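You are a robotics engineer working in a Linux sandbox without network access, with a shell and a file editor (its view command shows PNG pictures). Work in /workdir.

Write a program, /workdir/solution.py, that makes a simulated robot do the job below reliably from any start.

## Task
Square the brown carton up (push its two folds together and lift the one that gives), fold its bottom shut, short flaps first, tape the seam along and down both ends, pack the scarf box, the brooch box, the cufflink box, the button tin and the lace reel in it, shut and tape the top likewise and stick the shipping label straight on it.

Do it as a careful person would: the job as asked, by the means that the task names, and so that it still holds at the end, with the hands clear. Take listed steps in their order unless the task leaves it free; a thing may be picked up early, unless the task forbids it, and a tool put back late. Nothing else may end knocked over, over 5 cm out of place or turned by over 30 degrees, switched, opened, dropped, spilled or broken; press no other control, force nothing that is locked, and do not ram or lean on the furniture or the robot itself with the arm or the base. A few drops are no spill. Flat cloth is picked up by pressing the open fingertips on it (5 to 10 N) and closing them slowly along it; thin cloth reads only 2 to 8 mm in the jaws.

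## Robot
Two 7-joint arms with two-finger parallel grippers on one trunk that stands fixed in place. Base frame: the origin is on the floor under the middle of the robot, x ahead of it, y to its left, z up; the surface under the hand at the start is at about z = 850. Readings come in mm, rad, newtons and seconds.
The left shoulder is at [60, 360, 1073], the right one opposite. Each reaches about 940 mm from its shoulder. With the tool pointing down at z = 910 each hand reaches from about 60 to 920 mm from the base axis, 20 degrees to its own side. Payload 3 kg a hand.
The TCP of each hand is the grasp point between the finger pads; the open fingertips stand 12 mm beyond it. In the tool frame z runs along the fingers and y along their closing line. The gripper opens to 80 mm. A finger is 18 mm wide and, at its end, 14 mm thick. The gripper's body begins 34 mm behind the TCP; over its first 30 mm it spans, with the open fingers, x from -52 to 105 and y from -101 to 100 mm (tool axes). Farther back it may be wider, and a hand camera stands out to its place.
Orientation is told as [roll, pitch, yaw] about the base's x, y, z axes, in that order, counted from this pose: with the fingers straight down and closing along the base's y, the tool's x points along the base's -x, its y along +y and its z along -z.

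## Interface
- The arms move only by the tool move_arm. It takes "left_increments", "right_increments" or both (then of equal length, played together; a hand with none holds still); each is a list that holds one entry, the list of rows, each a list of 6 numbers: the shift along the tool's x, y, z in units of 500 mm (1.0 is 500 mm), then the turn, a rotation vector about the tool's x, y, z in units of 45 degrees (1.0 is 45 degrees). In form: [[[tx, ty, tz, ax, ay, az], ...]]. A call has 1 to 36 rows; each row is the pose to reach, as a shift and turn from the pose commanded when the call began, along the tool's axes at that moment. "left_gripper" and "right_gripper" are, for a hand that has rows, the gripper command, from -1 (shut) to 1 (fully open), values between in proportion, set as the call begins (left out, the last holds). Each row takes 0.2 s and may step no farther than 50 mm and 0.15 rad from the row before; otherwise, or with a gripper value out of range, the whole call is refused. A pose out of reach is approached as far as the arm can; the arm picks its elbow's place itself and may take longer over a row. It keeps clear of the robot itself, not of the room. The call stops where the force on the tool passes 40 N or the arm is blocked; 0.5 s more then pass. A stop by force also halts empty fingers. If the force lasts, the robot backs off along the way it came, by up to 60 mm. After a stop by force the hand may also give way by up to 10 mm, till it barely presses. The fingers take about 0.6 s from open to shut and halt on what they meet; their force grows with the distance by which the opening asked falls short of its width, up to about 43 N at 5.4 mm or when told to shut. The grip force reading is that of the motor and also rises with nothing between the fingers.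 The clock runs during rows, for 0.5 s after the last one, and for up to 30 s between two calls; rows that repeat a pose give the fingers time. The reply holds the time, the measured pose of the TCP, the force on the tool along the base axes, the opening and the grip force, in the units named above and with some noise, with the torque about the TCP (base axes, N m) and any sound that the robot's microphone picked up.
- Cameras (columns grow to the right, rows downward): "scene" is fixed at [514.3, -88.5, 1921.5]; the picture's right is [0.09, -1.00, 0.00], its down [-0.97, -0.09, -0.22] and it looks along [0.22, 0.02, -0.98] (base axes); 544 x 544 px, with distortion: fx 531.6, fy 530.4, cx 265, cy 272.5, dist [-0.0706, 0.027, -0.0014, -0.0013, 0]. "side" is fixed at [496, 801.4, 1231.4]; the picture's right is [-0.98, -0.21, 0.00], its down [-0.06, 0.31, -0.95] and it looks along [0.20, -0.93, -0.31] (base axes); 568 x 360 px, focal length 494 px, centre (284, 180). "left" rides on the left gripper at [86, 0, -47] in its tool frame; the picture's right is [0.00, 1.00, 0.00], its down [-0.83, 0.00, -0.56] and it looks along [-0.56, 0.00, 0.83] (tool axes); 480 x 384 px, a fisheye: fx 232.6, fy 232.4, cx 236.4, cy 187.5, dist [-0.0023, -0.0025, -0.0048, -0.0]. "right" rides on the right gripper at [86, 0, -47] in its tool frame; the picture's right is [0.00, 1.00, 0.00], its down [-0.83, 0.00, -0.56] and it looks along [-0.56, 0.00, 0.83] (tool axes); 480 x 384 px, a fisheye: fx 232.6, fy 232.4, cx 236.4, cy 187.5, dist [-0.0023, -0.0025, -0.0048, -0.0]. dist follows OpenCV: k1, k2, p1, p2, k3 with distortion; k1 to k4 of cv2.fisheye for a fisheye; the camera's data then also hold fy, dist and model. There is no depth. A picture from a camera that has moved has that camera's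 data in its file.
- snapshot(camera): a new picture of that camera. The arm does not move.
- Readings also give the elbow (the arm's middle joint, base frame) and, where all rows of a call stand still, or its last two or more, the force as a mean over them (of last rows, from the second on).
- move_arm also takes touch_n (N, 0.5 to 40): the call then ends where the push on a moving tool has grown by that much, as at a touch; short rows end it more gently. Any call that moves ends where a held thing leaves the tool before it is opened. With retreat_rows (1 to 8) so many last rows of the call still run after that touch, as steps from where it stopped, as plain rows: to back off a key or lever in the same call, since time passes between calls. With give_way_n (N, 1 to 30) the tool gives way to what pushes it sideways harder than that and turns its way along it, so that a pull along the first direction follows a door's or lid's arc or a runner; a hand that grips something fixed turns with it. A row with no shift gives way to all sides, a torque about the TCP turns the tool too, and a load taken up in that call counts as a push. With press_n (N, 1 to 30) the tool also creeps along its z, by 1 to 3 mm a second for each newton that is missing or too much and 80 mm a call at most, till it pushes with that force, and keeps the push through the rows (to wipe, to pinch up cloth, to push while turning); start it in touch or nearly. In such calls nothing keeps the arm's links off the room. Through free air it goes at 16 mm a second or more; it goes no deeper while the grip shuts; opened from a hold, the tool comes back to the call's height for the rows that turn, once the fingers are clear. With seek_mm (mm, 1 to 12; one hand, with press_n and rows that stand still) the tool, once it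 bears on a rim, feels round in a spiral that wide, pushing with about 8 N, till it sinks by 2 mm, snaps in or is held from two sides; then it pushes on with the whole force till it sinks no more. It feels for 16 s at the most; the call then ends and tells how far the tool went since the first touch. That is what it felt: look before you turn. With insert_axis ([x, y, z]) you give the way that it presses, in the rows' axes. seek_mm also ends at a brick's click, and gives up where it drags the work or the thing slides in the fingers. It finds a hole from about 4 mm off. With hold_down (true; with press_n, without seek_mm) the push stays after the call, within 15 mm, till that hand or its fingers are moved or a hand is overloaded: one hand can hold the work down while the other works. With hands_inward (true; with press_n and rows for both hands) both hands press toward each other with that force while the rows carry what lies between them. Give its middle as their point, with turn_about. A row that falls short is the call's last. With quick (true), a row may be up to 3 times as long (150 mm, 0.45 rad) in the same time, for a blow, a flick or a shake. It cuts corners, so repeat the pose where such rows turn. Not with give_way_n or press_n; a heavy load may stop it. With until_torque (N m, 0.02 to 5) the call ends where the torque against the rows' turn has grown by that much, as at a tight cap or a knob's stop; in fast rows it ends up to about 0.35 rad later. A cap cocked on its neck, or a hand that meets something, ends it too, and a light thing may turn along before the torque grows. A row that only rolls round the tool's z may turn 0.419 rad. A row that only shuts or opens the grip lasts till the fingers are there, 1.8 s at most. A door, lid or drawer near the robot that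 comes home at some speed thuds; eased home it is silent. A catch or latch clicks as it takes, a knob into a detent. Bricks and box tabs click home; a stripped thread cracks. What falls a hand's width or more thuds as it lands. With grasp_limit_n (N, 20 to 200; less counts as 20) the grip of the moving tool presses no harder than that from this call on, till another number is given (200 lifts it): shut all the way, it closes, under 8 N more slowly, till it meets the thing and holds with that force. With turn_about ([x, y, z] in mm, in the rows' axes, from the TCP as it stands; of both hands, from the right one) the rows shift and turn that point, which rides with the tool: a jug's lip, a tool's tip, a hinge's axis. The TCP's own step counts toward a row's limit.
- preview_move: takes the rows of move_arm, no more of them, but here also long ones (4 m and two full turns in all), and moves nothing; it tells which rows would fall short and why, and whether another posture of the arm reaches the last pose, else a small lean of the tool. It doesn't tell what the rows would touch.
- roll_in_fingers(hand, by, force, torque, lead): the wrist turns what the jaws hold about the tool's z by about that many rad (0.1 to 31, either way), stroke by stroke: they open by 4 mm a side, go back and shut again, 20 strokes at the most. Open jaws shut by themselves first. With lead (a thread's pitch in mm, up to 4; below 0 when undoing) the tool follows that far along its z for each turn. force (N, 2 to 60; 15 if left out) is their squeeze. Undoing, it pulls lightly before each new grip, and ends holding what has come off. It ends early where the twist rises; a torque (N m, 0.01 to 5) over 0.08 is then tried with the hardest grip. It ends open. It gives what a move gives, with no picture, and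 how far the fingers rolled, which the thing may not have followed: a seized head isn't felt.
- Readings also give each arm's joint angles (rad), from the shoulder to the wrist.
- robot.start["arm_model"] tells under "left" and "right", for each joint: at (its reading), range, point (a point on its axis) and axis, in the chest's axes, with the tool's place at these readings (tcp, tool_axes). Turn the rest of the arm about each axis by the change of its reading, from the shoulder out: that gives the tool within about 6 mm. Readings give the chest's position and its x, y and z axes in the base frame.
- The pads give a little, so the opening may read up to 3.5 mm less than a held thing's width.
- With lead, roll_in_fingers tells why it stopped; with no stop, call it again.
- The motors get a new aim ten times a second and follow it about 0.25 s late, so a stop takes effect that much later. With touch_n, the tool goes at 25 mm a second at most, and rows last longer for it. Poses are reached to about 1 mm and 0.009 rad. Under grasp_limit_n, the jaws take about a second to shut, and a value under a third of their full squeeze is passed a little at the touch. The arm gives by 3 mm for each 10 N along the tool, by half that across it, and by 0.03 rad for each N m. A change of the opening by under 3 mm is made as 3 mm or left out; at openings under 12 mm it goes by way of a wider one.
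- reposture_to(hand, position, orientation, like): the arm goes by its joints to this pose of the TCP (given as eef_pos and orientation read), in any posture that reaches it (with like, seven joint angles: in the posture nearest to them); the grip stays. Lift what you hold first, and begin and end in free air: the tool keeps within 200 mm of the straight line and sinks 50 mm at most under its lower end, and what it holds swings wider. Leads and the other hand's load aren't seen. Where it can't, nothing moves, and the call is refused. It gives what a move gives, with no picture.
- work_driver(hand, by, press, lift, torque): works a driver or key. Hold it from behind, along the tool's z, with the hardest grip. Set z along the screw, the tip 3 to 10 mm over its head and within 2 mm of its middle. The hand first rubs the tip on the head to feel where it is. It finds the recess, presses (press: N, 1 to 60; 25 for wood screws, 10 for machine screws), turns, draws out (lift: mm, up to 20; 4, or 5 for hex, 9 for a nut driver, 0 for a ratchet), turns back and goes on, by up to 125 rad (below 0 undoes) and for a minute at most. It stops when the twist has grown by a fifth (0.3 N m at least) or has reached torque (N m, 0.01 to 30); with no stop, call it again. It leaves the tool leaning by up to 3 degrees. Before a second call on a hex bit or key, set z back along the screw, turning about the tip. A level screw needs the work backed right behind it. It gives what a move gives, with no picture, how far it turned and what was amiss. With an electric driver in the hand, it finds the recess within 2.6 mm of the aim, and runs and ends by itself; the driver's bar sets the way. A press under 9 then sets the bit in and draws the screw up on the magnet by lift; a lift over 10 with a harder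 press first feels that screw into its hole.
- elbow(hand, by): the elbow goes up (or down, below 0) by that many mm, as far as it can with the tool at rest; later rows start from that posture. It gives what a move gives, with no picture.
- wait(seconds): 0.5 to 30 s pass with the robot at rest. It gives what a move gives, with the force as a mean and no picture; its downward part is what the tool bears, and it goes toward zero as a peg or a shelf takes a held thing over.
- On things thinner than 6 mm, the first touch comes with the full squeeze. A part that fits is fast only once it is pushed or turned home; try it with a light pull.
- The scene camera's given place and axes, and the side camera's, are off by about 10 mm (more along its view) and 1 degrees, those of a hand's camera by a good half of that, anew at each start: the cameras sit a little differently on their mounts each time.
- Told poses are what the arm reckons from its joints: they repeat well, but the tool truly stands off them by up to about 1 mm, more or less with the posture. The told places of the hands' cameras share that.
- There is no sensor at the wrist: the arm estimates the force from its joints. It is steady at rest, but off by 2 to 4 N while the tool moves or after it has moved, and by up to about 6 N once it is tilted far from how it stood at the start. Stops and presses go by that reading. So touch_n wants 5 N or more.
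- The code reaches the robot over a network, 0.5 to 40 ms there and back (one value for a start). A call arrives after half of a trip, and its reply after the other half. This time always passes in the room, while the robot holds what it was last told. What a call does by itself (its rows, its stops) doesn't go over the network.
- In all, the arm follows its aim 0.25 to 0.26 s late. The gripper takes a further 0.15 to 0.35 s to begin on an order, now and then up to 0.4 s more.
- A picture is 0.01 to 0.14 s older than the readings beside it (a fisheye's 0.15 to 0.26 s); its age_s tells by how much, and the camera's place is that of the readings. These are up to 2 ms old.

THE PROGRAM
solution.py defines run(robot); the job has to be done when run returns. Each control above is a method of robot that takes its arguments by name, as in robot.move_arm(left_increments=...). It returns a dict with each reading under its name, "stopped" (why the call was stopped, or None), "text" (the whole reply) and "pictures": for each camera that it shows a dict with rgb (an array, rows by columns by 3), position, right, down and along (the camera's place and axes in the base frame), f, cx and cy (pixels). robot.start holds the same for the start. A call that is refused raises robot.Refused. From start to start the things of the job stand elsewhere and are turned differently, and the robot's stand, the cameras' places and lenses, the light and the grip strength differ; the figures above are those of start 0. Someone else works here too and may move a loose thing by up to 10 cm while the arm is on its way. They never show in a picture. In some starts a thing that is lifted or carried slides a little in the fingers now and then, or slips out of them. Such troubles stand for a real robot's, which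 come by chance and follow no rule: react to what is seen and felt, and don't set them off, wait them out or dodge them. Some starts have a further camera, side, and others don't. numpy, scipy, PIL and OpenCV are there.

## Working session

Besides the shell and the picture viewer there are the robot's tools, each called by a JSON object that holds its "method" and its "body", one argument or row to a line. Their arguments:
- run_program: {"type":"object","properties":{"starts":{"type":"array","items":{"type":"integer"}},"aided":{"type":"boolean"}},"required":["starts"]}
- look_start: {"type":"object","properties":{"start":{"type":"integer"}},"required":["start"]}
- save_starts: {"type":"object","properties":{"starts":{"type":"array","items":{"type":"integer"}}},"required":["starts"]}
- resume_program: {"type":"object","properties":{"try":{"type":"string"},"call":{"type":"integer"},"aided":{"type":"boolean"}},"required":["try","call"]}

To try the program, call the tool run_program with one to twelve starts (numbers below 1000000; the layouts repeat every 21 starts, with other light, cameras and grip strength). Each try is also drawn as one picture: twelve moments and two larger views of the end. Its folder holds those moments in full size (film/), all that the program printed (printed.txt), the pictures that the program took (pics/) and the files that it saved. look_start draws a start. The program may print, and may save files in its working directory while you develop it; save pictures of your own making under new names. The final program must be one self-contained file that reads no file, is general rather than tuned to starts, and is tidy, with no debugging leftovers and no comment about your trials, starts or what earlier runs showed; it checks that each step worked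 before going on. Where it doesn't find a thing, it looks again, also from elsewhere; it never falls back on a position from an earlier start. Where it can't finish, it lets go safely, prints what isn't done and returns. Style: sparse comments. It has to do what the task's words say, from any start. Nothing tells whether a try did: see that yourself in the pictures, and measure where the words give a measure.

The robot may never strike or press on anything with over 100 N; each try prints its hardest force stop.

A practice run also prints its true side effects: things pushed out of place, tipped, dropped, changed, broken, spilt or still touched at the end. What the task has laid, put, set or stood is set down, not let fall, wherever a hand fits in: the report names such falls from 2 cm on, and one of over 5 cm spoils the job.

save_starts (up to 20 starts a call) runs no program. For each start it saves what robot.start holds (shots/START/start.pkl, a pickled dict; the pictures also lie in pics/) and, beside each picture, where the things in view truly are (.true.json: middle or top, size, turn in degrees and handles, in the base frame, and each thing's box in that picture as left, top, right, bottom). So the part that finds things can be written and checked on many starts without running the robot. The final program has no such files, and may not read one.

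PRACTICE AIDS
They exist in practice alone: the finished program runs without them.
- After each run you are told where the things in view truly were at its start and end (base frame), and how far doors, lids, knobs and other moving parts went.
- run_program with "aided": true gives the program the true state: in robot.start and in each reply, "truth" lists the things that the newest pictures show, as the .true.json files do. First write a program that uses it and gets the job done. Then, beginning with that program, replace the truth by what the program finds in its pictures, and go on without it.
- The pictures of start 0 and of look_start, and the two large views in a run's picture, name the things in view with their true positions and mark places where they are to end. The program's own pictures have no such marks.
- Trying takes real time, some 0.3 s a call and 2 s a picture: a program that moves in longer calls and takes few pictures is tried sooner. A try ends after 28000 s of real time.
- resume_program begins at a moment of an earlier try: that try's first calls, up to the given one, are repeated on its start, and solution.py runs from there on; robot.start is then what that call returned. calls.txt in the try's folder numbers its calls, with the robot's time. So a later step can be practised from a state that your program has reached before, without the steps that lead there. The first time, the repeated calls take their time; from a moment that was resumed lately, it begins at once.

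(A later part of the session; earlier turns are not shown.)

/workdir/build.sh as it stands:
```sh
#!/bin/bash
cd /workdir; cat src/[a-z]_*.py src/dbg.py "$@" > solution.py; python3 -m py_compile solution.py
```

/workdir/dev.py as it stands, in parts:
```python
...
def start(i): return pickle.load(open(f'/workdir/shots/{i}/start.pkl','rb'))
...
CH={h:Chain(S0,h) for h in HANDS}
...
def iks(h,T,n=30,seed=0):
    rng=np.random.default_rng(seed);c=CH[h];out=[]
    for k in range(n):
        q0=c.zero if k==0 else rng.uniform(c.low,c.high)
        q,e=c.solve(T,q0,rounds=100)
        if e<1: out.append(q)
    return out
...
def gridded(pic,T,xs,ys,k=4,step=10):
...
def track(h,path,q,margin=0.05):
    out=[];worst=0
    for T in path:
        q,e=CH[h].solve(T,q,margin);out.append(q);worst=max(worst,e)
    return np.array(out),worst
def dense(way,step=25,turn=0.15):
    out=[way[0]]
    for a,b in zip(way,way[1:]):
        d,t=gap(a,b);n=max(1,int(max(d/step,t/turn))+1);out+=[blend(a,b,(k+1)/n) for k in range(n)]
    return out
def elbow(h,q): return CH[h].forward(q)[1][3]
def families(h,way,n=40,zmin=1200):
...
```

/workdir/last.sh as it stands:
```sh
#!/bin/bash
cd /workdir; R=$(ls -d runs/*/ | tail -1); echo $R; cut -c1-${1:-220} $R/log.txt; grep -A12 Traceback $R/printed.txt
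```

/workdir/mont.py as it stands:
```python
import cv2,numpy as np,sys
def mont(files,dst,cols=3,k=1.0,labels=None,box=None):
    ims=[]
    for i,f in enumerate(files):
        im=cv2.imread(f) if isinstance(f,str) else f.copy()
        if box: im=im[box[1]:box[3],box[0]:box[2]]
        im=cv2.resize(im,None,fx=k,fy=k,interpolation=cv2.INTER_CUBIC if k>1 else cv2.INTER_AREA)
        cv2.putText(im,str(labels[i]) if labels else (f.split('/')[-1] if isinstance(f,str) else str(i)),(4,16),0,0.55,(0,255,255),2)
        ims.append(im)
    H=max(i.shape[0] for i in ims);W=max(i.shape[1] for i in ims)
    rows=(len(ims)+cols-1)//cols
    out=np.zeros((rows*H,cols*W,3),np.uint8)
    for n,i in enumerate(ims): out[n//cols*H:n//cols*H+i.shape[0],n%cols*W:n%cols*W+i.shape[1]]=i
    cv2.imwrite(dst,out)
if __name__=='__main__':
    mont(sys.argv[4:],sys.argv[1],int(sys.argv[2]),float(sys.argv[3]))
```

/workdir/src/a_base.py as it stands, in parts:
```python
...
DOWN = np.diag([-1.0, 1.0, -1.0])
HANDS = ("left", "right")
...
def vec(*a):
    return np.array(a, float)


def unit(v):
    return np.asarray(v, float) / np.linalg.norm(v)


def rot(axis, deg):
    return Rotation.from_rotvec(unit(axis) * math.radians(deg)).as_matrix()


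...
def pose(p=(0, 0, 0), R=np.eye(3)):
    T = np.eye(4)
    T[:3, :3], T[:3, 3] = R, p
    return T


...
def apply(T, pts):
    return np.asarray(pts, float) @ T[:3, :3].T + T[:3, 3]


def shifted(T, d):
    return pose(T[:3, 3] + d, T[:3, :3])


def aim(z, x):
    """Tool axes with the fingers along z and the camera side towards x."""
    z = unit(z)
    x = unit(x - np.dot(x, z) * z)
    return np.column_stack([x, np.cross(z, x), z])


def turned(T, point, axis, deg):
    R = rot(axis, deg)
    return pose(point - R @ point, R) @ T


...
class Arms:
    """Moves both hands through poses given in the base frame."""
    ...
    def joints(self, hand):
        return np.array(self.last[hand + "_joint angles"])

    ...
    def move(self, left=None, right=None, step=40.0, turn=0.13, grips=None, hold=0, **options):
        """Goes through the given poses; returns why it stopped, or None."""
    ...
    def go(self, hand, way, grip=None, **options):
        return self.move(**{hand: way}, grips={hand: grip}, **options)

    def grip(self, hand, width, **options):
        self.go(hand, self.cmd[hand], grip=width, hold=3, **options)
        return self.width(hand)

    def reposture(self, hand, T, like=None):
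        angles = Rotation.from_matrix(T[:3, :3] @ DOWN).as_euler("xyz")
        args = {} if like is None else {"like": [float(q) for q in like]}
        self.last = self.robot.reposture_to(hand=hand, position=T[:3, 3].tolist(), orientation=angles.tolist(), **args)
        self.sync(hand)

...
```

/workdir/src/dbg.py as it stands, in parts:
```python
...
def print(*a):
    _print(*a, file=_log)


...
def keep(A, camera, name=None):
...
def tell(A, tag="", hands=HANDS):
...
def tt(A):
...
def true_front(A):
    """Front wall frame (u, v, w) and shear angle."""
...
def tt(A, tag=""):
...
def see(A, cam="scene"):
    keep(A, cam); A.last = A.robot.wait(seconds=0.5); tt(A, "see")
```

```bash
cd /workdir
cat > /tmp/k3.py <<'EOF'
exec(open('/workdir/dev.py').read())
ims=[]
for i in (0,2,5,7):
    s=start(i);ims.append(gridded(s['pictures']['scene'],pose(vec(0,0,850),rot(Z,-90)),(-450,700),(450,1100),k=.7,step=50))
cv2.imwrite('v/a.png',np.vstack([np.hstack(ims[:2]),np.hstack(ims[2:])]))
def way(h,phi,cam,edge,yc,s=75):
    sg=1 if h=='right' else -1
    def hand(a):
        e=vec(math.cos(math.radians(a)),0,math.sin(math.radians(a)))
        p=sg*111.75*X+s*e-102*Y+3.5*Z
        z=Y*math.cos(math.radians(phi))-e*math.sin(math.radians(phi))
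        return pose(p,aim(z,cam*e))
    F=pose(vec(edge+100,yc,850),rot(Z,-90))
    W=[shifted(F@hand(45),-70*X),F@hand(45),F@hand(90)]
    c0=apply(F,vec(0,0,78.5));c1=vec(edge+140,yc,976)
    for t in (0,30,60,90):
        W.append(shifted(turned(W[2],c0,Y,t),(c1-c0)*t/90+Z*(30 if t<90 else 0)+Z*40*math.sin(math.radians(2*t))))
    return W
for phi in (0,20,35):
  for cam in (1,-1):
    for h in HANDS:
        print('phi',phi,'cam',cam);P=way(h,phi,cam,570,-100)
        import io,contextlib
        b=io.StringIO()
        with contextlib.redirect_stdout(b): families(h,P,n=16,zmin=950)
        print('\n'.join(b.getvalue().split('\n')[:2]))
EOF
python3 /tmp/k3.py
```

```text
phi 0 cam 1
left miss 0 margin 0.63 j4 [ 1.82  0.7  -0.83  2.24 -1.86  0.98 -0.97] [ 0.8   0.7  -0.5   1.1   0.32  1.41 -2.79] [  58.  107. 1280.]
left miss 0 margin 0.63 j5 [ 1.24  0.49 -0.22  2.27 -2.04  1.29 -1.08] [ 0.58  0.65 -0.14  1.11  0.08  1.39 -2.69] [ 150.  158. 1313.]
phi 0 cam 1
right miss 0 margin 0.17 j4 [-1.73 -0.31  2.23  2.87 -2.62  1.38  0.96] [-0.6   0.61  1.08  1.53 -0.55  1.33 -2.6 ] [ 148. -227. 1358.]
right miss 0 margin 0.15 j5 [ 1.29  0.27 -0.81  2.87 -2.65  1.41  0.92] [ 2.56 -0.6  -2.09  1.53 -0.53  1.32 -2.61] [ 156. -244. 1363.]
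phi 0 cam -1
left miss 43 margin 0.05 j7 [-0.83 -1.68  1.73  2.28 -1.05  0.06  2.03] [-2.29 -0.72  2.55  1.1   0.38  1.42  0.33] [ -90.   74. 1026.]
left miss 40 margin 0.05 j5 [ 0.17  0.69  0.84  2.33 -2.39  1.72  1.8 ] [-0.14  1.34  1.79  1.03 -1.48  1.87  0.92] [ 290.  259. 1281.]
phi 0 cam -1
right miss 207 margin 0.05 j3 [-1.4   1.12  1.1   2.89  2.75  1.49 -3.37] [-2.5  -0.38  2.81  1.74  2.81 -0.53 -2.53] [ 184. -643. 1178.]
right miss 210 margin 0.05 j5 [-1.36 -0.61  2.    2.83 -2.5   1.2  -1.94] [-2.51 -0.41  2.63  1.7  -2.81 -0.53 -3.17] [  90. -140. 1312.]
phi 20 cam 1
left miss 26 margin 0.05 j4 [-0.02  0.89  1.13  2.22 -2.17  1.82 -1.54] [ 0.38  0.98  0.2   0.52  0.    1.9  -2.62] [ 330.  292. 1243.]
left miss 26 margin 0.05 j4 [ 0.22  0.65  0.86  2.19 -1.97  1.59 -1.44] [ 0.38  0.98  0.2   0.52  0.    1.9  -2.62] [ 275.  249. 1293.]
phi 20 cam 1

phi 20 cam -1
left miss 26 margin 0.05 j4 [ 0.12  0.72  0.96  2.2  -2.03  1.66  1.67] [0.38 0.98 0.2  0.52 0.   1.9  0.52] [ 293.  263. 1280.]
left miss 26 margin 0.05 j4 [ 2.29  1.53 -1.28  2.29  0.2   0.23  0.77] [0.38 0.98 0.2  0.52 0.   1.9  0.52] [ -89.   70. 1063.]
phi 20 cam -1

phi 35 cam 1
left miss 66 margin 0.05 j4 [ 0.11  0.77  1.03  2.07 -1.8   1.68 -1.57] [ 0.29  1.02  0.38  0.52  0.    2.04 -2.56] [ 302.  263. 1270.]
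left miss 66 margin 0.05 j4 [ 0.2   0.68  0.9   2.07 -1.72  1.58 -1.55] [ 0.29  1.02  0.38  0.52  0.    2.04 -2.56] [ 280.  248. 1287.]
phi 35 cam 1
right miss 349 margin 0.05 j5 [-1.05 -0.11  1.22  2.79  2.71  0.82  1.16] [-0.36  0.48  0.7   1.82  2.81 -0.53  0.52] [ 124. -315. 1390.]
right miss 349 margin 0.05 j5 [ 1.89  0.5  -1.59  2.83  2.74  0.98  1.53] [-0.36  0.48  0.7   1.82  2.81 -0.53  0.52] [  92. -192. 1351.]
phi 35 cam -1
left miss 66 margin 0.05 j4 [ 0.09  0.79  1.04  2.07 -1.81  1.69  1.57] [0.29 1.02 0.38 0.52 0.   2.04 0.58] [ 305.  266. 1267.]
left miss 66 margin 0.05 j4 [ 2.21  1.32 -1.29  2.18  0.15  0.49  0.7 ] [0.29 1.02 0.38 0.52 0.   2.04 0.58] [ -62.   62. 1127.]
phi 35 cam -1
right miss 21 margin 0.05 j4 [ 1.92  0.85 -1.49  2.86  2.81  1.11 -1.3 ] [ 0.12  0.98  0.19  0.52 -0.    2.2   0.27] [  55. -105. 1277.]
right miss 349 margin 0.05 j1 [ 2.06  0.12 -1.88  2.79  2.71  0.83 -1.97] [-0.36  0.48  0.7   1.82  2.81 -0.53 -2.62] [ 123. -311. 1390.]
```

View /workdir/v/a.png

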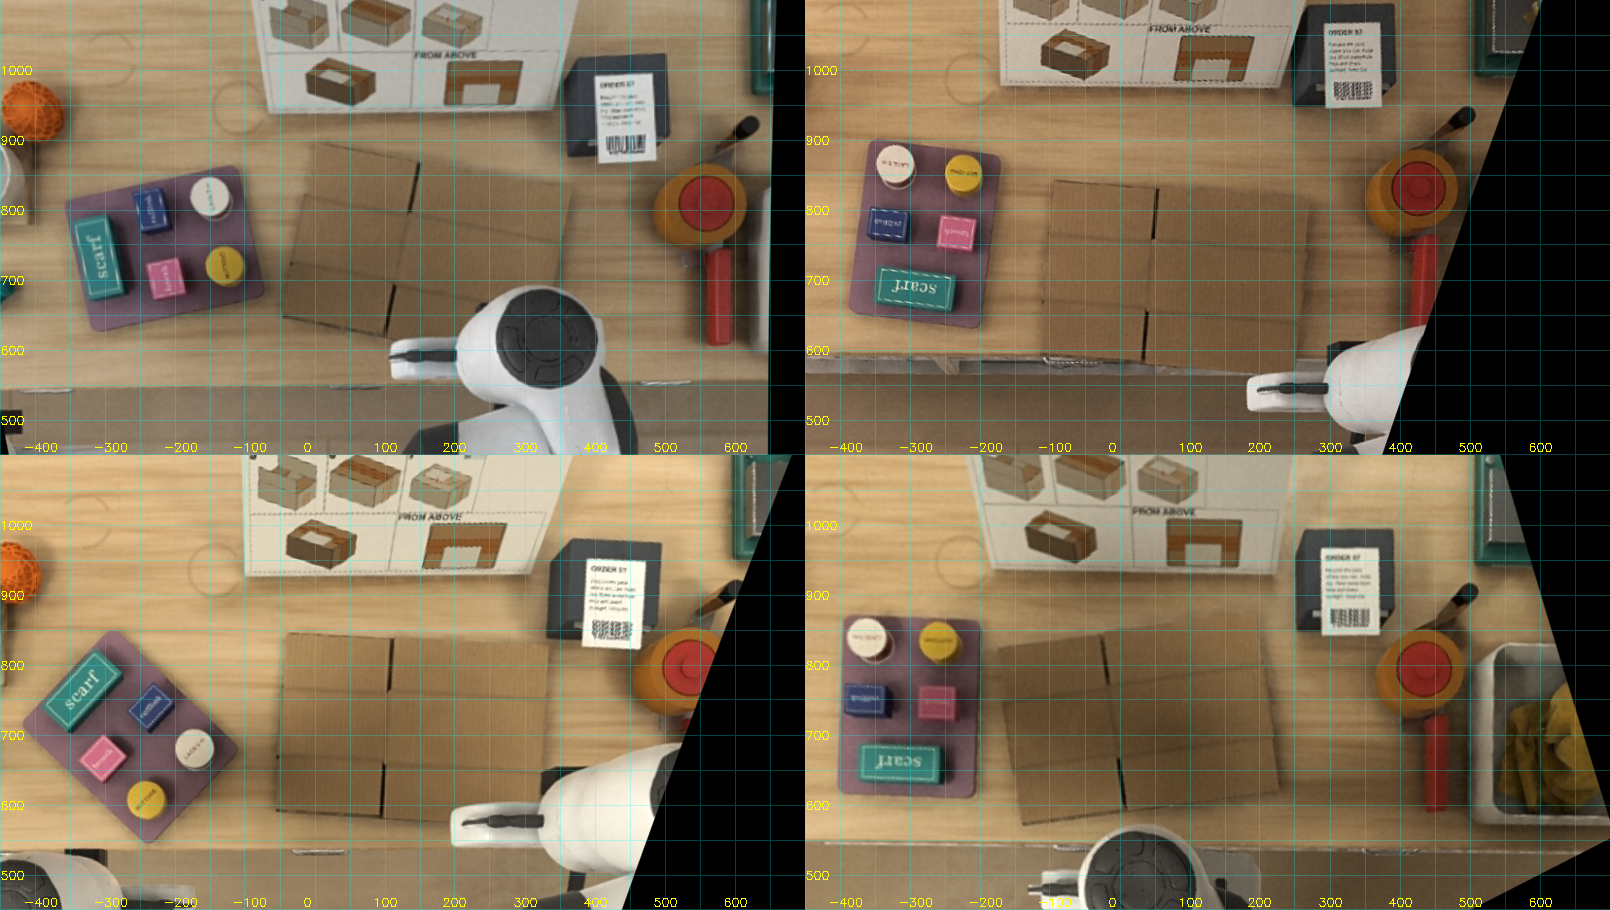

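```bash
cd /workdir; cat >> dev.py <<'EOF'
def best(h,way,n=12,zmin=1050,q0=None):
    P=dense(way);res=[]
    for q in (iks(h,P[0],n) if q0 is None else [np.array(q0,float)]):
        Q,w=track(h,P,q)
        ez=min(elbow(h,x)[2] for x in Q[::4])
        if ez<zmin and q0 is None: continue
        m=np.minimum(Q-CH[h].low,CH[h].high-Q).min(0)
        res.append((w>1,-m.min(),w,Q[0],Q[-1],m.argmin()+1,np.abs(np.diff(Q,axis=0)).max()))
    res.sort(key=lambda r:r[:2])
    if not res: return 'none'
    r=res[0];return 'miss %3.0f margin %.2f j%d maxdq %.2f '%(r[2],-r[1],r[5],r[6])+str(r[3].round(1))+str(r[4].round(1))
EOF
cat > /tmp/k4.py <<'EOF'
exec(open('/workdir/dev.py').read())
from multiprocessing import Pool
def job(a):
    h,psi,beta,cam,xc,yc=a
    z=rot(Z,psi)@X
    hinge=vec(xc-50.7,yc,958)
    T=turned(pose(hinge-63*X,aim(z,cam*np.cross(Z,z))),hinge,Y,beta)
    T1=turned(T,hinge,Y,90-beta);T1=shifted(T1,vec(xc-60,yc,1027)-hinge)
    W=[shifted(T,-50*X),T,shifted(T,40*Z),shifted(T1,50*Z),T1]
    return str(a)+best(h,W[::-1])
J=[(h,psi*s,beta,cam,715,-130) for h,s in (('left',-1),('right',1)) for psi in (0,25) for beta in (0,25,45) for cam in (1,-1)]
with Pool(8) as p:
    for r in p.map(job,J): print(r)
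EOF
nproc; time python3 /tmp/k4.py
```

```text
2
('left', 0, 0, 1, 715, -130)miss  13 margin 0.05 j4 maxdq 0.38 [ 0.6  1.   0.3  0.6 -0.3  1.6 -0.8][ 1.6  0.7 -0.7  1.9 -1.8  0.9  1.1]
('left', 0, 0, -1, 715, -130)none
('left', 0, 25, 1, 715, -130)miss  13 margin 0.05 j4 maxdq 0.39 [ 0.6  1.   0.3  0.6 -0.3  1.6 -0.8][ 1.5  0.5 -0.6  1.9 -1.5  0.6  0.7]
('left', 0, 25, -1, 715, -130)none
('left', 0, 45, 1, 715, -130)miss  13 margin 0.05 j4 maxdq 0.37 [ 0.6  1.   0.3  0.6 -0.3  1.6 -0.8][ 1.2  0.4 -0.4  1.9 -0.9  0.5  0. ]
('left', 0, 45, -1, 715, -130)none
('left', -25, 0, 1, 715, -130)miss   0 margin 0.05 j5 maxdq 0.36 [-0.2  1.2  1.5  1.2 -1.   1.3 -0.5][ 0.3  0.6  0.6  2.1 -2.7  1.2  1.1]
('left', -25, 0, -1, 715, -130)miss   0 margin 0.05 j5 maxdq 0.50 [-0.1  1.4  1.8  1.2 -1.3  1.4 -3.6][ 0.3  0.6  0.6  2.1 -2.7  1.2 -2.1]
('left', -25, 25, 1, 715, -130)miss   0 margin 0.35 j5 maxdq 0.25 [-0.2  1.2  1.5  1.2 -1.   1.3 -0.5][-0.3  0.9  1.2  2.1 -2.5  0.9  0.6]
('left', -25, 25, -1, 715, -130)miss   0 margin 0.16 j2 maxdq 0.22 [ 1.3  1.1 -1.4  1.2  1.5  1.6  1.7][ 2.1  1.5 -1.4  1.9  2.4  0.4  0.8]
('left', -25, 45, 1, 715, -130)miss   0 margin 0.64 j4 maxdq 0.21 [ 1.3  0.9 -1.2  1.2  1.3  1.4 -1.4][ 1.9  0.9 -1.2  1.9  1.8  0.3 -2.1]
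('left', -25, 45, -1, 715, -130)miss   0 margin 0.28 j7 maxdq 0.20 [ 1.3  1.1 -1.4  1.2  1.5  1.6  1.7][ 2.   1.3 -1.5  1.9  2.   0.7  1.1]
('right', 0, 0, 1, 715, -130)miss  61 margin 0.05 j7 maxdq 1.06 [ 0.3  0.3  0.1  1.7 -0.   1.2  2. ][ 2.   1.5 -1.   2.4  1.3 -0.5  2. ]
('right', 0, 0, -1, 715, -130)miss   0 margin 0.36 j5 maxdq 0.53 [ 0.9  0.3 -0.6  1.7  0.2  1.2 -1.3][ 1.2  0.2 -0.5  2.6 -2.4  1.2  1.4]
('right', 0, 25, 1, 715, -130)miss  15 margin 0.05 j7 maxdq 1.06 [ 0.3  0.3  0.1  1.7 -0.   1.2  2. ][ 1.9  0.7 -1.2  2.6  0.5 -0.5  2. ]
('right', 0, 25, -1, 715, -130)miss   0 margin 0.56 j5 maxdq 0.55 [ 0.2  0.3  0.2  1.7 -0.   1.2 -1.2][ 0.3  0.   0.2  2.5 -2.3  0.6  1. ]
('right', 0, 45, 1, 715, -130)miss   0 margin 0.05 j7 maxdq 1.04 [ 0.3  0.3  0.1  1.7 -0.   1.2  2. ][ 2.   0.4 -1.5  2.6  0.2 -0.1  2. ]
('right', 0, 45, -1, 715, -130)miss   0 margin 0.65 j4 maxdq 0.51 [ 0.7  0.3 -0.3  1.7  0.1  1.2 -1.3][ 0.8  0.  -0.4  2.4 -1.6  0.3  0.3]
('right', 25, 0, 1, 715, -130)miss  40 margin 0.05 j5 maxdq 3.10 [0.2 0.2 0.1 1.8 0.5 1.1 1.6][-1.3  1.5  1.3  2.6  2.8  0.9 -2.9]
('right', 25, 0, -1, 715, -130)miss  98 margin 0.05 j5 maxdq 1.55 [ 0.2  0.2  0.1  1.8  0.5  1.1 -1.5][ 2.   0.9 -1.6  2.6  2.8  1.  -3.6]
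('right', 25, 25, 1, 715, -130)miss   0 margin 0.09 j2 maxdq 0.22 [ 1.4  1.2 -1.8  1.7  1.6  1.9  1.2][ 2.1  1.6 -1.5  2.6  2.8  1.   0.5]
('right', 25, 25, -1, 715, -130)miss   0 margin 0.10 j5 maxdq 0.34 [ 1.4  0.6 -1.4  1.8  1.1  1.4 -1.8][ 2.1  0.8 -1.5  2.5  2.8  0.7 -3.4]
('right', 25, 45, 1, 715, -130)miss   0 margin 0.58 j7 maxdq 0.61 [-1.9 -0.4  2.1  1.8  0.8  1.2  1.4][-1.5 -0.1  2.1  2.3  2.2  0.1 -0.3]
('right', 25, 45, -1, 715, -130)miss   0 margin 0.63 j4 maxdq 0.29 [ 1.4  0.6 -1.4  1.8  1.1  1.4 -1.8][ 2.   0.5 -1.6  2.4  2.1  0.5 -2.9]
real	0m5.460s
user	0m9.746s
sys	0m0.152s
```

```bash
cd /workdir; cat > exp/e6.py <<'EOF'


def run(robot):
    A = Arms(robot)
    A.move(pose(vec(480, 100, 1080), DOWN), pose(vec(620, -330, 1120), DOWN), grips={"left": 60, "right": 0})
    see(A)
    F, a = true_front(A)
    u, v = F[:3, 0], F[:3, 1]
    hinge = apply(F, vec(150*math.cos(math.radians(a)), -50.7, 3.5+150*math.sin(math.radians(a))))
    T = turned(pose(hinge - 60*v, aim(v, -u)), hinge - 60*v, -u, 8)
    A.reposture("left", shifted(T, -70*v + 30*Z), like=[1.6, .7, -.7, 1.9, -1.8, .9, 1.1]); tell(A, "rp", ["left"]); print(A.joints("left"))
    A.go("left", [shifted(T, -40*v), T], step=15, hold=1); tell(A, "in", ["left"]); tt(A)
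    A.grip("left", 0, grasp_limit_n=20); tell(A, "grip", ["left"]); tt(A)
    keep(A, "side"); A.last = robot.wait(seconds=0.5)
    A.go("left", shifted(T, 40*Z), step=10, hold=2); tell(A, "up", ["left"]); tt(A); print(A.last["left_torque"])
    A.go("left", shifted(T, 100*Z), step=10, hold=2); tell(A, "up", ["left"]); tt(A); print(A.last["left_torque"])
    for b in (30, 60, 82, 95):
        S = turned(T, hinge, -u, b)
        S = shifted(S, vec(740, 0, 1075) - hinge)
        A.go("left", S, step=15, turn=0.08, hold=2); tell(A, b, ["left"]); tt(A); print(A.joints("left"))
        if b == 60: keep(A, "side")
    keep(A, "side")
    for z in (1055, 1040, 1030):
        S = turned(T, hinge, -u, 82)
        A.go("left", shifted(S, vec(750, 0, z) - hinge), step=5, turn=0.05, hold=2); tell(A, z, ["left"]); tt(A)
    see(A); keep(A, "side")
EOF
./build.sh exp/e6.py
```

```text
(no output)
```

{"method": "resume_program", "body": {
  "try": "014_start2",
  "call": 32,
  "aided": true
}}

```text
start 2: the program ran to its end; ended at 98 s after 22 calls; force stops 3, the hardest at 50 N; side effects: pc carton back bottom is still touched; picture: runs/015_start2/film.png
truly, at the start (base frame, mm): brown carton middle [715.0, -15.0, 852.0], turned -95.0 degrees; scarf box middle [686.0, 278.0, 872.0], turned 83.0 degrees; brown carton inside top [671.0, -11.0, 928.0], turned -95.0 degrees; brooch box middle [765.0, 220.0, 871.0], turned 83.0 degrees; cufflink box middle [776.0, 315.0, 873.0], turned 83.0 degrees; button tin middle [847.0, 210.0, 873.0], turned 83.0 degrees; lace reel middle [859.0, 305.0, 873.0], turned 83.0 degrees; shipping label middle [984.0, -318.0, 925.0], turned -89.0 degrees; brown carton back bottom flap middle [615.0, -157.0, 861.0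], turned to 0.0 degrees (shut 90.0, open 0.0); brown carton right bottom flap middle [616.0, -192.0, 854.0], turned to -0.0 degrees (shut 90.0, open 0.0); brown carton back wall middle [703.0, -164.0, 861.0], turned to 178.0 degrees (shut 90.0, open 0.0); brown carton right wall middle [701.0, -199.0, 854.0], turned to 2.0 degrees (shut 90.0, open 0.0); brown carton front bottom flap middle [627.0, -8.0, 852.0], turned to 0.0 degrees (shut 90.0, open 0.0); brown carton left bottom flap middle [633.0, 27.0, 858.0], turned to 0.0 degrees (shut 90.0, open 0.0); brown carton back top flap middle [792.0, -171.0, 861.0], turned to 0.0 degrees (shut 90.0, open 0.0); brown carton left wall middle [718.0, 20.0, 858.0], turned to 2.0 degrees (shut 90.0, open 0.0)
truly, at the end (base frame, mm): brown carton middle [626.0, 101.0, 980.0], turned -93.0 degrees; scarf box middle [686.0, 278.0, 872.0], turned 83.0 degrees; brown carton inside top [703.0, 98.0, 1025.0], turned -93.0 degrees; brooch box middle [764.0, 232.0, 871.0], turned 86.0 degrees; cufflink box middle [776.0, 316.0, 873.0], turned 83.0 degrees; button tin middle [847.0, 211.0, 873.0], turned 83.0 degrees; lace reel middle [859.0, 306.0, 873.0], turned 83.0 degrees; shipping label middle [984.0, -318.0, 925.0], turned -89.0 degrees; brown carton back bottom flap middle [741.0, 0.0, 1068.0], turned to 0.2 degrees (shut 90.0, open 0.0); brown carton right bottom flap middle [677.0, -61.0, 1064.0], turned to -0.0 degrees (shut 90.0, open 0.0); brown carton back wall middle [741.0, 0.0, 979.0], turned to 129.8 degrees (shut 90.0, open 0.0); brown carton right wall middle [677.0, -61.0, 979.0], turned to 50.2 degrees (shut 90.0, open 0.0); brown carton front bottom flap middle [627.0, 101.0, 1069.0], turned to 0.6 degrees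 (shut 90.0, open 0.0); brown carton left bottom flap middle [690.0, 162.0, 1065.0], turned to 0.0 degrees (shut 90.0, open 0.0); brown carton back top flap middle [741.0, 1.0, 891.0], turned to 0.0 degrees (shut 90.0, open 0.0); brown carton left wall middle [690.0, 162.0, 980.0], turned to 50.2 degrees (shut 90.0, open 0.0)
truly, parts that move: brown carton back bottom flap turns from 90 (shut) to 0 (open) degrees: 0 at the start, -6.6 to 0.6 on the way, 0.2 at the end; brown carton right bottom flap turns from 90 (shut) to 0 (open) degrees: -0 at the start, -0 to -0 on the way, -0 at the end; brown carton back wall turns from 90 (shut) to 0 (open) degrees: 178 at the start, 83.7 to 178 on the way, 129.8 at the end; brown carton right wall turns from 90 (shut) to 0 (open) degrees: 2 at the start, 2 to 96.3 on the way, 50.2 at the end; brown carton front bottom flap turns from 90 (shut) to 0 (open) degrees: 0 at the start, 0 to 0.6 on the way, 0.6 at the end; brown carton left bottom flap turns from 90 (shut) to 0 (open) degrees: 0 at the start, 0 to 0 on the way, 0 at the end; brown carton back top flap turns from 90 (shut) to 0 (open) degrees: 0 at the start, 0 to 0 on the way, 0 at the end; brown carton left wall turns from 90 (shut) to 0 (open) degrees: 2 at the start, 2 to 96.3 on the way, 50.2 at the end
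```

```bash
cd /workdir; ./last.sh 170; R=$(ls -d runs/*/ | tail -1); python3 mont.py v/a.png 3 1 $R/p0[2-6]*.png
```

```text
runs/015_start2/
      see wall=43 b[L0 R-0 F1 B0] t[- - - -] at [724.6   5.6 905.3] yaw -92.6 v[100  -5   0]
[rp] t=74.1 | l [541 -42 988] e0.0/0.00 F[ 0.8 -1.3  0.9] w60.2 // stops so far: 3, the hardest at 50 N
[ 1.6  0.4 -0.8  2.2 -2.   0.8  1.1]
[in] t=76.0 | l [612 -44 958] e0.5/0.00 F[ 0.8 -1.   0.9] w60.2 // stops so far: 3, the hardest at 50 N
       wall=43 b[L0 R-0 F1 B0] t[- - - B0] at [724.7   5.6 905.4] yaw -92.6 v[100  -5   0]
[grip] t=79.3 | l [611 -45 958] e0.8/0.01 F[ 1.2 -2.   1.6] w3.4 // stops so far: 3, the hardest at 50 N
       wall=40 b[L0 R-0 F1 B-7] t[- - - B0] at [724.7   5.2 902.1] yaw -93.7 v[100  -6   0]
[up] t=82.1 | l [612 -44 998] e0.5/0.01 F[-0.6 -1.3  0.4] w3.4 // stops so far: 3, the hardest at 50 N
       wall=50 b[L0 R-0 F1 B-1] t[- - - B0] at [716.8  -2.6 925.3] yaw -93.8 v[ 99  -7 -12]
[-0.01, -0.07, 0.17]
[up] t=84.2 | l [ 611  -44 1058] e0.8/0.01 F[ 0.7 -0.6 -2. ] w3.4 // stops so far: 3, the hardest at 50 N
       wall=55 b[L0 R-0 F1 B0] t[- - - B0] at [713.7  -8.  978.9] yaw -93.8 v[ 99  -7 -15]
[0.01, -0.31, 0.09]
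[30] t=87.2 | l [ 688    2 1106] e0.8/0.01 F[-0.8 -1.1 -0.1] w3.4 // stops so far: 3, the hardest at 50 N
       wall=56 b[L0 R-0 F1 B1] t[- - - B0] at [737.3  40.9 987.5] yaw -93.5 v[ 78  -5 -62]
[ 1.1  0.3 -0.6  1.9 -0.9  0.3 -0.3]
[60] t=89.5 | l [ 710    1 1127] e0.5/0.01 F[ 1.3 -1.  -0.3] w3.4 // stops so far: 3, the hardest at 50 N
       wall=50 b[L0 R-0 F1 B-2] t[- - - B0] at [ 701.7   49.1 1001. ] yaw -92.8 v[ 41  -3 -91]
[ 0.7  0.4 -0.2  1.5 -0.1  0.9 -1. ]
[82] t=91.7 | l [ 729    1 1134] e2.5/0.03 F[ 1.4 -0.4 -0.7] w3.4 // stops so far: 3, the hardest at 50 N
       wall=50 b[L0 R-0 F1 B-2] t[- - - B0] at [ 677.7   50.6 1019.6] yaw -92.4 v[   7   -1 -100]
[ 0.5  0.9 -0.1  0.5  0.1  1.7 -1.1]
[95] t=92.4 | l [ 729    2 1134] e0.0/0.00 F[ 1.  -0.8 -0.2] w3.4 // left hand out of reach, approached as far as the arm can: row 1 (row 1: the arm is stretched; short b
       wall=50 b[L0 R-0 F1 B-2] t[- - - B0] at [ 676.9   52.1 1019.7] yaw -92.5 v[   6   -1 -100]
[ 0.5  0.9 -0.1  0.5  0.1  1.7 -1.1]
[1055] t=93.5 | l [ 731    2 1129] e0.0/0.00 F[ 0.5 -1.9 -1.4] w3.4 // left hand out of reach, approached as far as the arm can: row 2 (row 2: the arm is stretched; short
       wall=50 b[L0 R-0 F1 B-2] t[- - - B0] at [ 677.9   51.8 1015. ] yaw -92.5 v[   6   -1 -100]
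[1040] t=95.2 | l [ 737    1 1108] e0.0/0.00 F[-0.5 -1.9 -0.4] w3.4 // left hand out of reach, approached as far as the arm can: row 6 (row 6: the arm is stretched; short
       wall=50 b[L0 R-0 F1 B-2] t[- - - B0] at [682.1  51.3 994.3] yaw -92.4 v[   4   -1 -100]
[1030] t=96.9 | l [ 741    0 1090] e0.8/0.00 F[ 0.8 -1.7  0.6] w3.4 // stops so far: 3, the hardest at 50 N
       wall=50 b[L0 R-0 F1 B0] t[- - - B0] at [683.6  50.8 980. ] yaw -92.6 v[   0    1 -100]
      see wall=50 b[L0 R-0 F1 B0] t[- - - B0] at [683.5  50.9 979.9] yaw -92.6 v[   0    1 -100]
```

View /workdir/v/a.png

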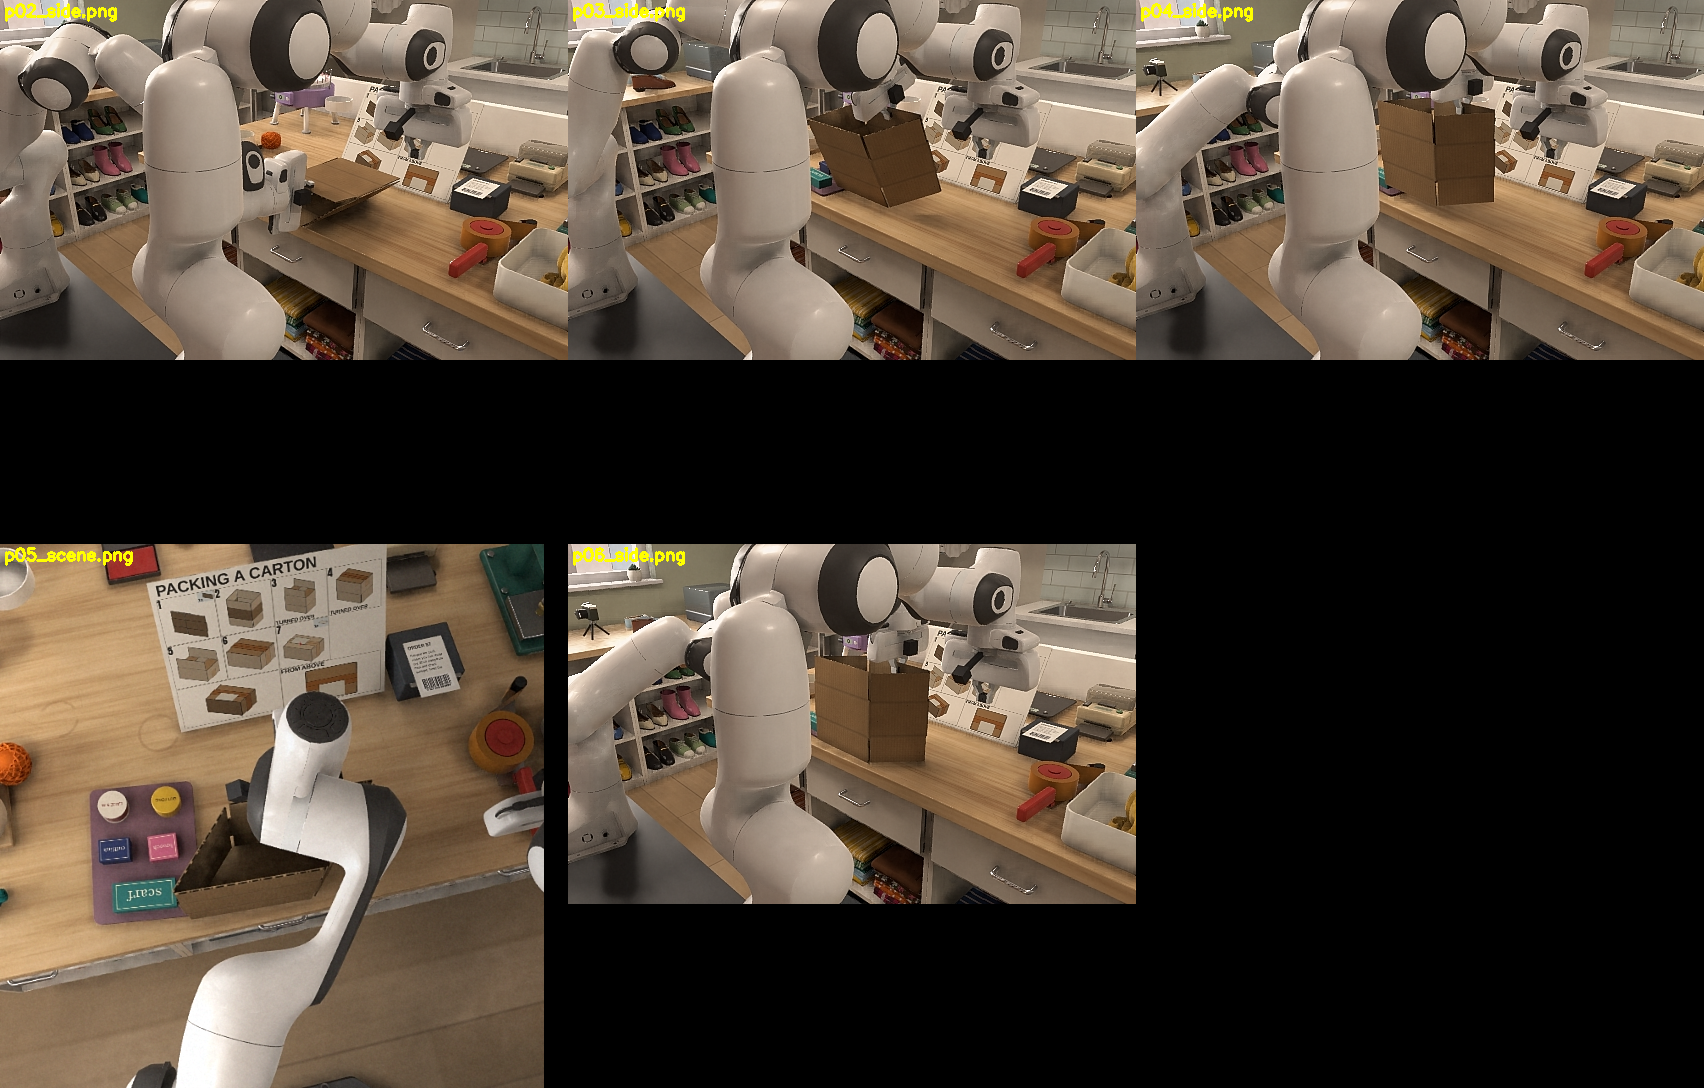

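```bash
cd /workdir
cat > exp/e7.py <<'EOF'


def run(robot):
    A = Arms(robot)
    see(A)
    F, a = true_front(A)
    c = vec(710, -90, 850)
    T = A.cmd["left"]
    G = turned(shifted(T, c + vec(73, 0, 125.7) - apply(F, vec(150*math.cos(math.radians(a)), 0, 3.5+150*math.sin(math.radians(a)))) + vec(-35, -60, 0)), T[:3, 3], Z, 0)
    A.go("left", [shifted(T, vec(-20, 0, 15)), shifted(G, 15*Z), G], step=15, hold=1); tell(A, "placed", ["left"]); tt(A)
    A.grip("left", 50)
    A.go("left", shifted(G, vec(-20, 10, 40))); tt(A)
    F, a = true_front(A)
    u = unit(F[:3, 0] * [1, 1, 0]); w = np.cross(Z, u)
    o = vec(*F[:2, 3], 850)
    T = pose(o - 50*u + 240*Z, aim(-Z, -u))
    A.go("left", [shifted(T, 40*Z), T], step=20, hold=1); A.grip("left", 0); tell(A, "regrip", ["left"]); tt(A)
    def tip(p, t, out):
        z = -Z * math.cos(math.radians(t)) - out * math.sin(math.radians(t))
        R = aim(z, Z)
        return pose(p - R @ vec(0, 0, 12), R)
    zh = 172.3
    def at(a, s, inward, h):
        e = u*math.cos(math.radians(a)) + w*math.sin(math.radians(a)); n = np.cross(e, Z)
        return o + 110*u + 1.75*w + s*e - inward*n + (zh + h)*Z
    A.go("right", [tip(at(50, 115, -40, 120), 60, u), tip(at(50, 115, -40, 22), 60, u)], turn=0.1); tell(A, "ready", ["right"]); print(A.joints("right"))
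    for a in (55, 65, 75, 85, 90):
        A.go("right", tip(at(a, 115, -8, 22), 60, u), step=6, hold=2); tell(A, a); tt(A)
    see(A, "side")
    for f in (15, 30, 45, 60, 75, 90, 100, 110):
        r, d = 24, 3.5 + 5
        s, k = math.sin(math.radians(f)), math.cos(math.radians(f))
        A.go("right", tip(at(90, 115 - 40*min(1, f/60), r*s - d*k, r*k + d*s), 60, u), step=4, hold=2); tell(A, f"f{f}"); tt(A)
    see(A, "side"); see(A)
    for h in (10, 20, 35, 60):
        A.go("right", tip(at(90, 75, 20, h), 60, u), step=4, hold=2); tell(A, f"h{h}"); tt(A)
    A.go("right", tip(at(90, 75, -40, 120), 60, u)); see(A, "side"); keep(A, "right")
EOF
./build.sh exp/e7.py; wc -l runs/015_start2/calls.txt; tail -2 runs/015_start2/calls.txt
```

```text
54 runs/015_start2/calls.txt
53 98.0 s wait
54 98.0 s snapshot
```

{"method": "resume_program", "body": {
  "try": "015_start2",
  "call": 53,
  "aided": true
}}

```text
start 2: the program ran to its end; ended at 149 s after 35 calls; force stops 0; side effects: pc carton front bottom is still touched; picture: runs/016_start2/film.png
truly, at the start (base frame, mm): brown carton middle [715.0, -15.0, 852.0], turned -95.0 degrees; scarf box middle [686.0, 278.0, 872.0], turned 83.0 degrees; brown carton inside top [671.0, -11.0, 928.0], turned -95.0 degrees; brooch box middle [765.0, 220.0, 871.0], turned 83.0 degrees; cufflink box middle [776.0, 315.0, 873.0], turned 83.0 degrees; button tin middle [847.0, 210.0, 873.0], turned 83.0 degrees; lace reel middle [859.0, 305.0, 873.0], turned 83.0 degrees; shipping label middle [984.0, -318.0, 925.0], turned -89.0 degrees; brown carton back bottom flap middle [615.0, -157.0, 861.0], turned to 0.0 degrees (shut 90.0, open 0.0); brown carton right bottom flap middle [616.0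, -192.0, 854.0], turned to -0.0 degrees (shut 90.0, open 0.0); brown carton back wall middle [703.0, -164.0, 861.0], turned to 178.0 degrees (shut 90.0, open 0.0); brown carton right wall middle [701.0, -199.0, 854.0], turned to 2.0 degrees (shut 90.0, open 0.0); brown carton front bottom flap middle [627.0, -8.0, 852.0], turned to 0.0 degrees (shut 90.0, open 0.0); brown carton left bottom flap middle [633.0, 27.0, 858.0], turned to 0.0 degrees (shut 90.0, open 0.0); brown carton back top flap middle [792.0, -171.0, 861.0], turned to 0.0 degrees (shut 90.0, open 0.0); brown carton left wall middle [718.0, 20.0, 858.0], turned to 2.0 degrees (shut 90.0, open 0.0)
truly, at the end (base frame, mm): brown carton middle [566.0, 73.0, 969.0], turned -85.0 degrees; scarf box middle [686.0, 279.0, 872.0], turned 83.0 degrees; brown carton inside top [636.0, 80.0, 1023.0], turned -85.0 degrees; brooch box middle [764.0, 232.0, 871.0], turned 86.0 degrees; cufflink box middle [776.0, 316.0, 873.0], turned 83.0 degrees; button tin middle [847.0, 211.0, 873.0], turned 83.0 degrees; lace reel middle [859.0, 306.0, 873.0], turned 83.0 degrees; shipping label middle [984.0, -318.0, 925.0], turned -89.0 degrees; brown carton front bottom flap middle [581.0, 75.0, 1050.0], turned to 42.3 degrees (shut 90.0, open 0.0); brown carton left bottom flap middle [622.0, 183.0, 1061.0], turned to -4.5 degrees (shut 90.0, open 0.0); brown carton right bottom flap middle [641.0, -42.0, 1064.0], turned to 1.5 degrees (shut 90.0, open 0.0); brown carton back bottom flap middle [707.0, 63.0, 1077.0], turned to -0.0 degrees (shut 90.0, open 0.0); brown carton left wall middle [632.0, 179.0, 977.0], turned to 81.0 degrees (shut 90.0, open 0.0); brown carton back wall middle [718.0, 63.0, 989.0], turned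 to 99.0 degrees (shut 90.0, open 0.0); brown carton right wall middle [652.0, -43.0, 980.0], turned to 81.0 degrees (shut 90.0, open 0.0); brown carton left top flap middle [643.0, 174.0, 893.0], turned to 7.9 degrees (shut 90.0, open 0.0)
truly, parts that move: brown carton back bottom flap turns from 90 (shut) to 0 (open) degrees: 0 at the start, -6.6 to 0.6 on the way, -0 at the end; brown carton right bottom flap turns from 90 (shut) to 0 (open) degrees: -0 at the start, -5.1 to 1.5 on the way, 1.5 at the end; brown carton back wall turns from 90 (shut) to 0 (open) degrees: 178 at the start, 80.4 to 178 on the way, 99 at the end; brown carton right wall turns from 90 (shut) to 0 (open) degrees: 2 at the start, 2 to 99.6 on the way, 81 at the end; brown carton front bottom flap turns from 90 (shut) to 0 (open) degrees: 0 at the start, 0 to 45 on the way, 42.3 at the end; brown carton left bottom flap turns from 90 (shut) to 0 (open) degrees: 0 at the start, -11.5 to 0 on the way, -4.5 at the end; brown carton back top flap turns from 90 (shut) to 0 (open) degrees: 0 at the start, 0 to 0.2 on the way, 0.2 at the end; brown carton left wall turns from 90 (shut) to 0 (open) degrees: 2 at the start, 2 to 99.6 on the way, 81 at the end
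```

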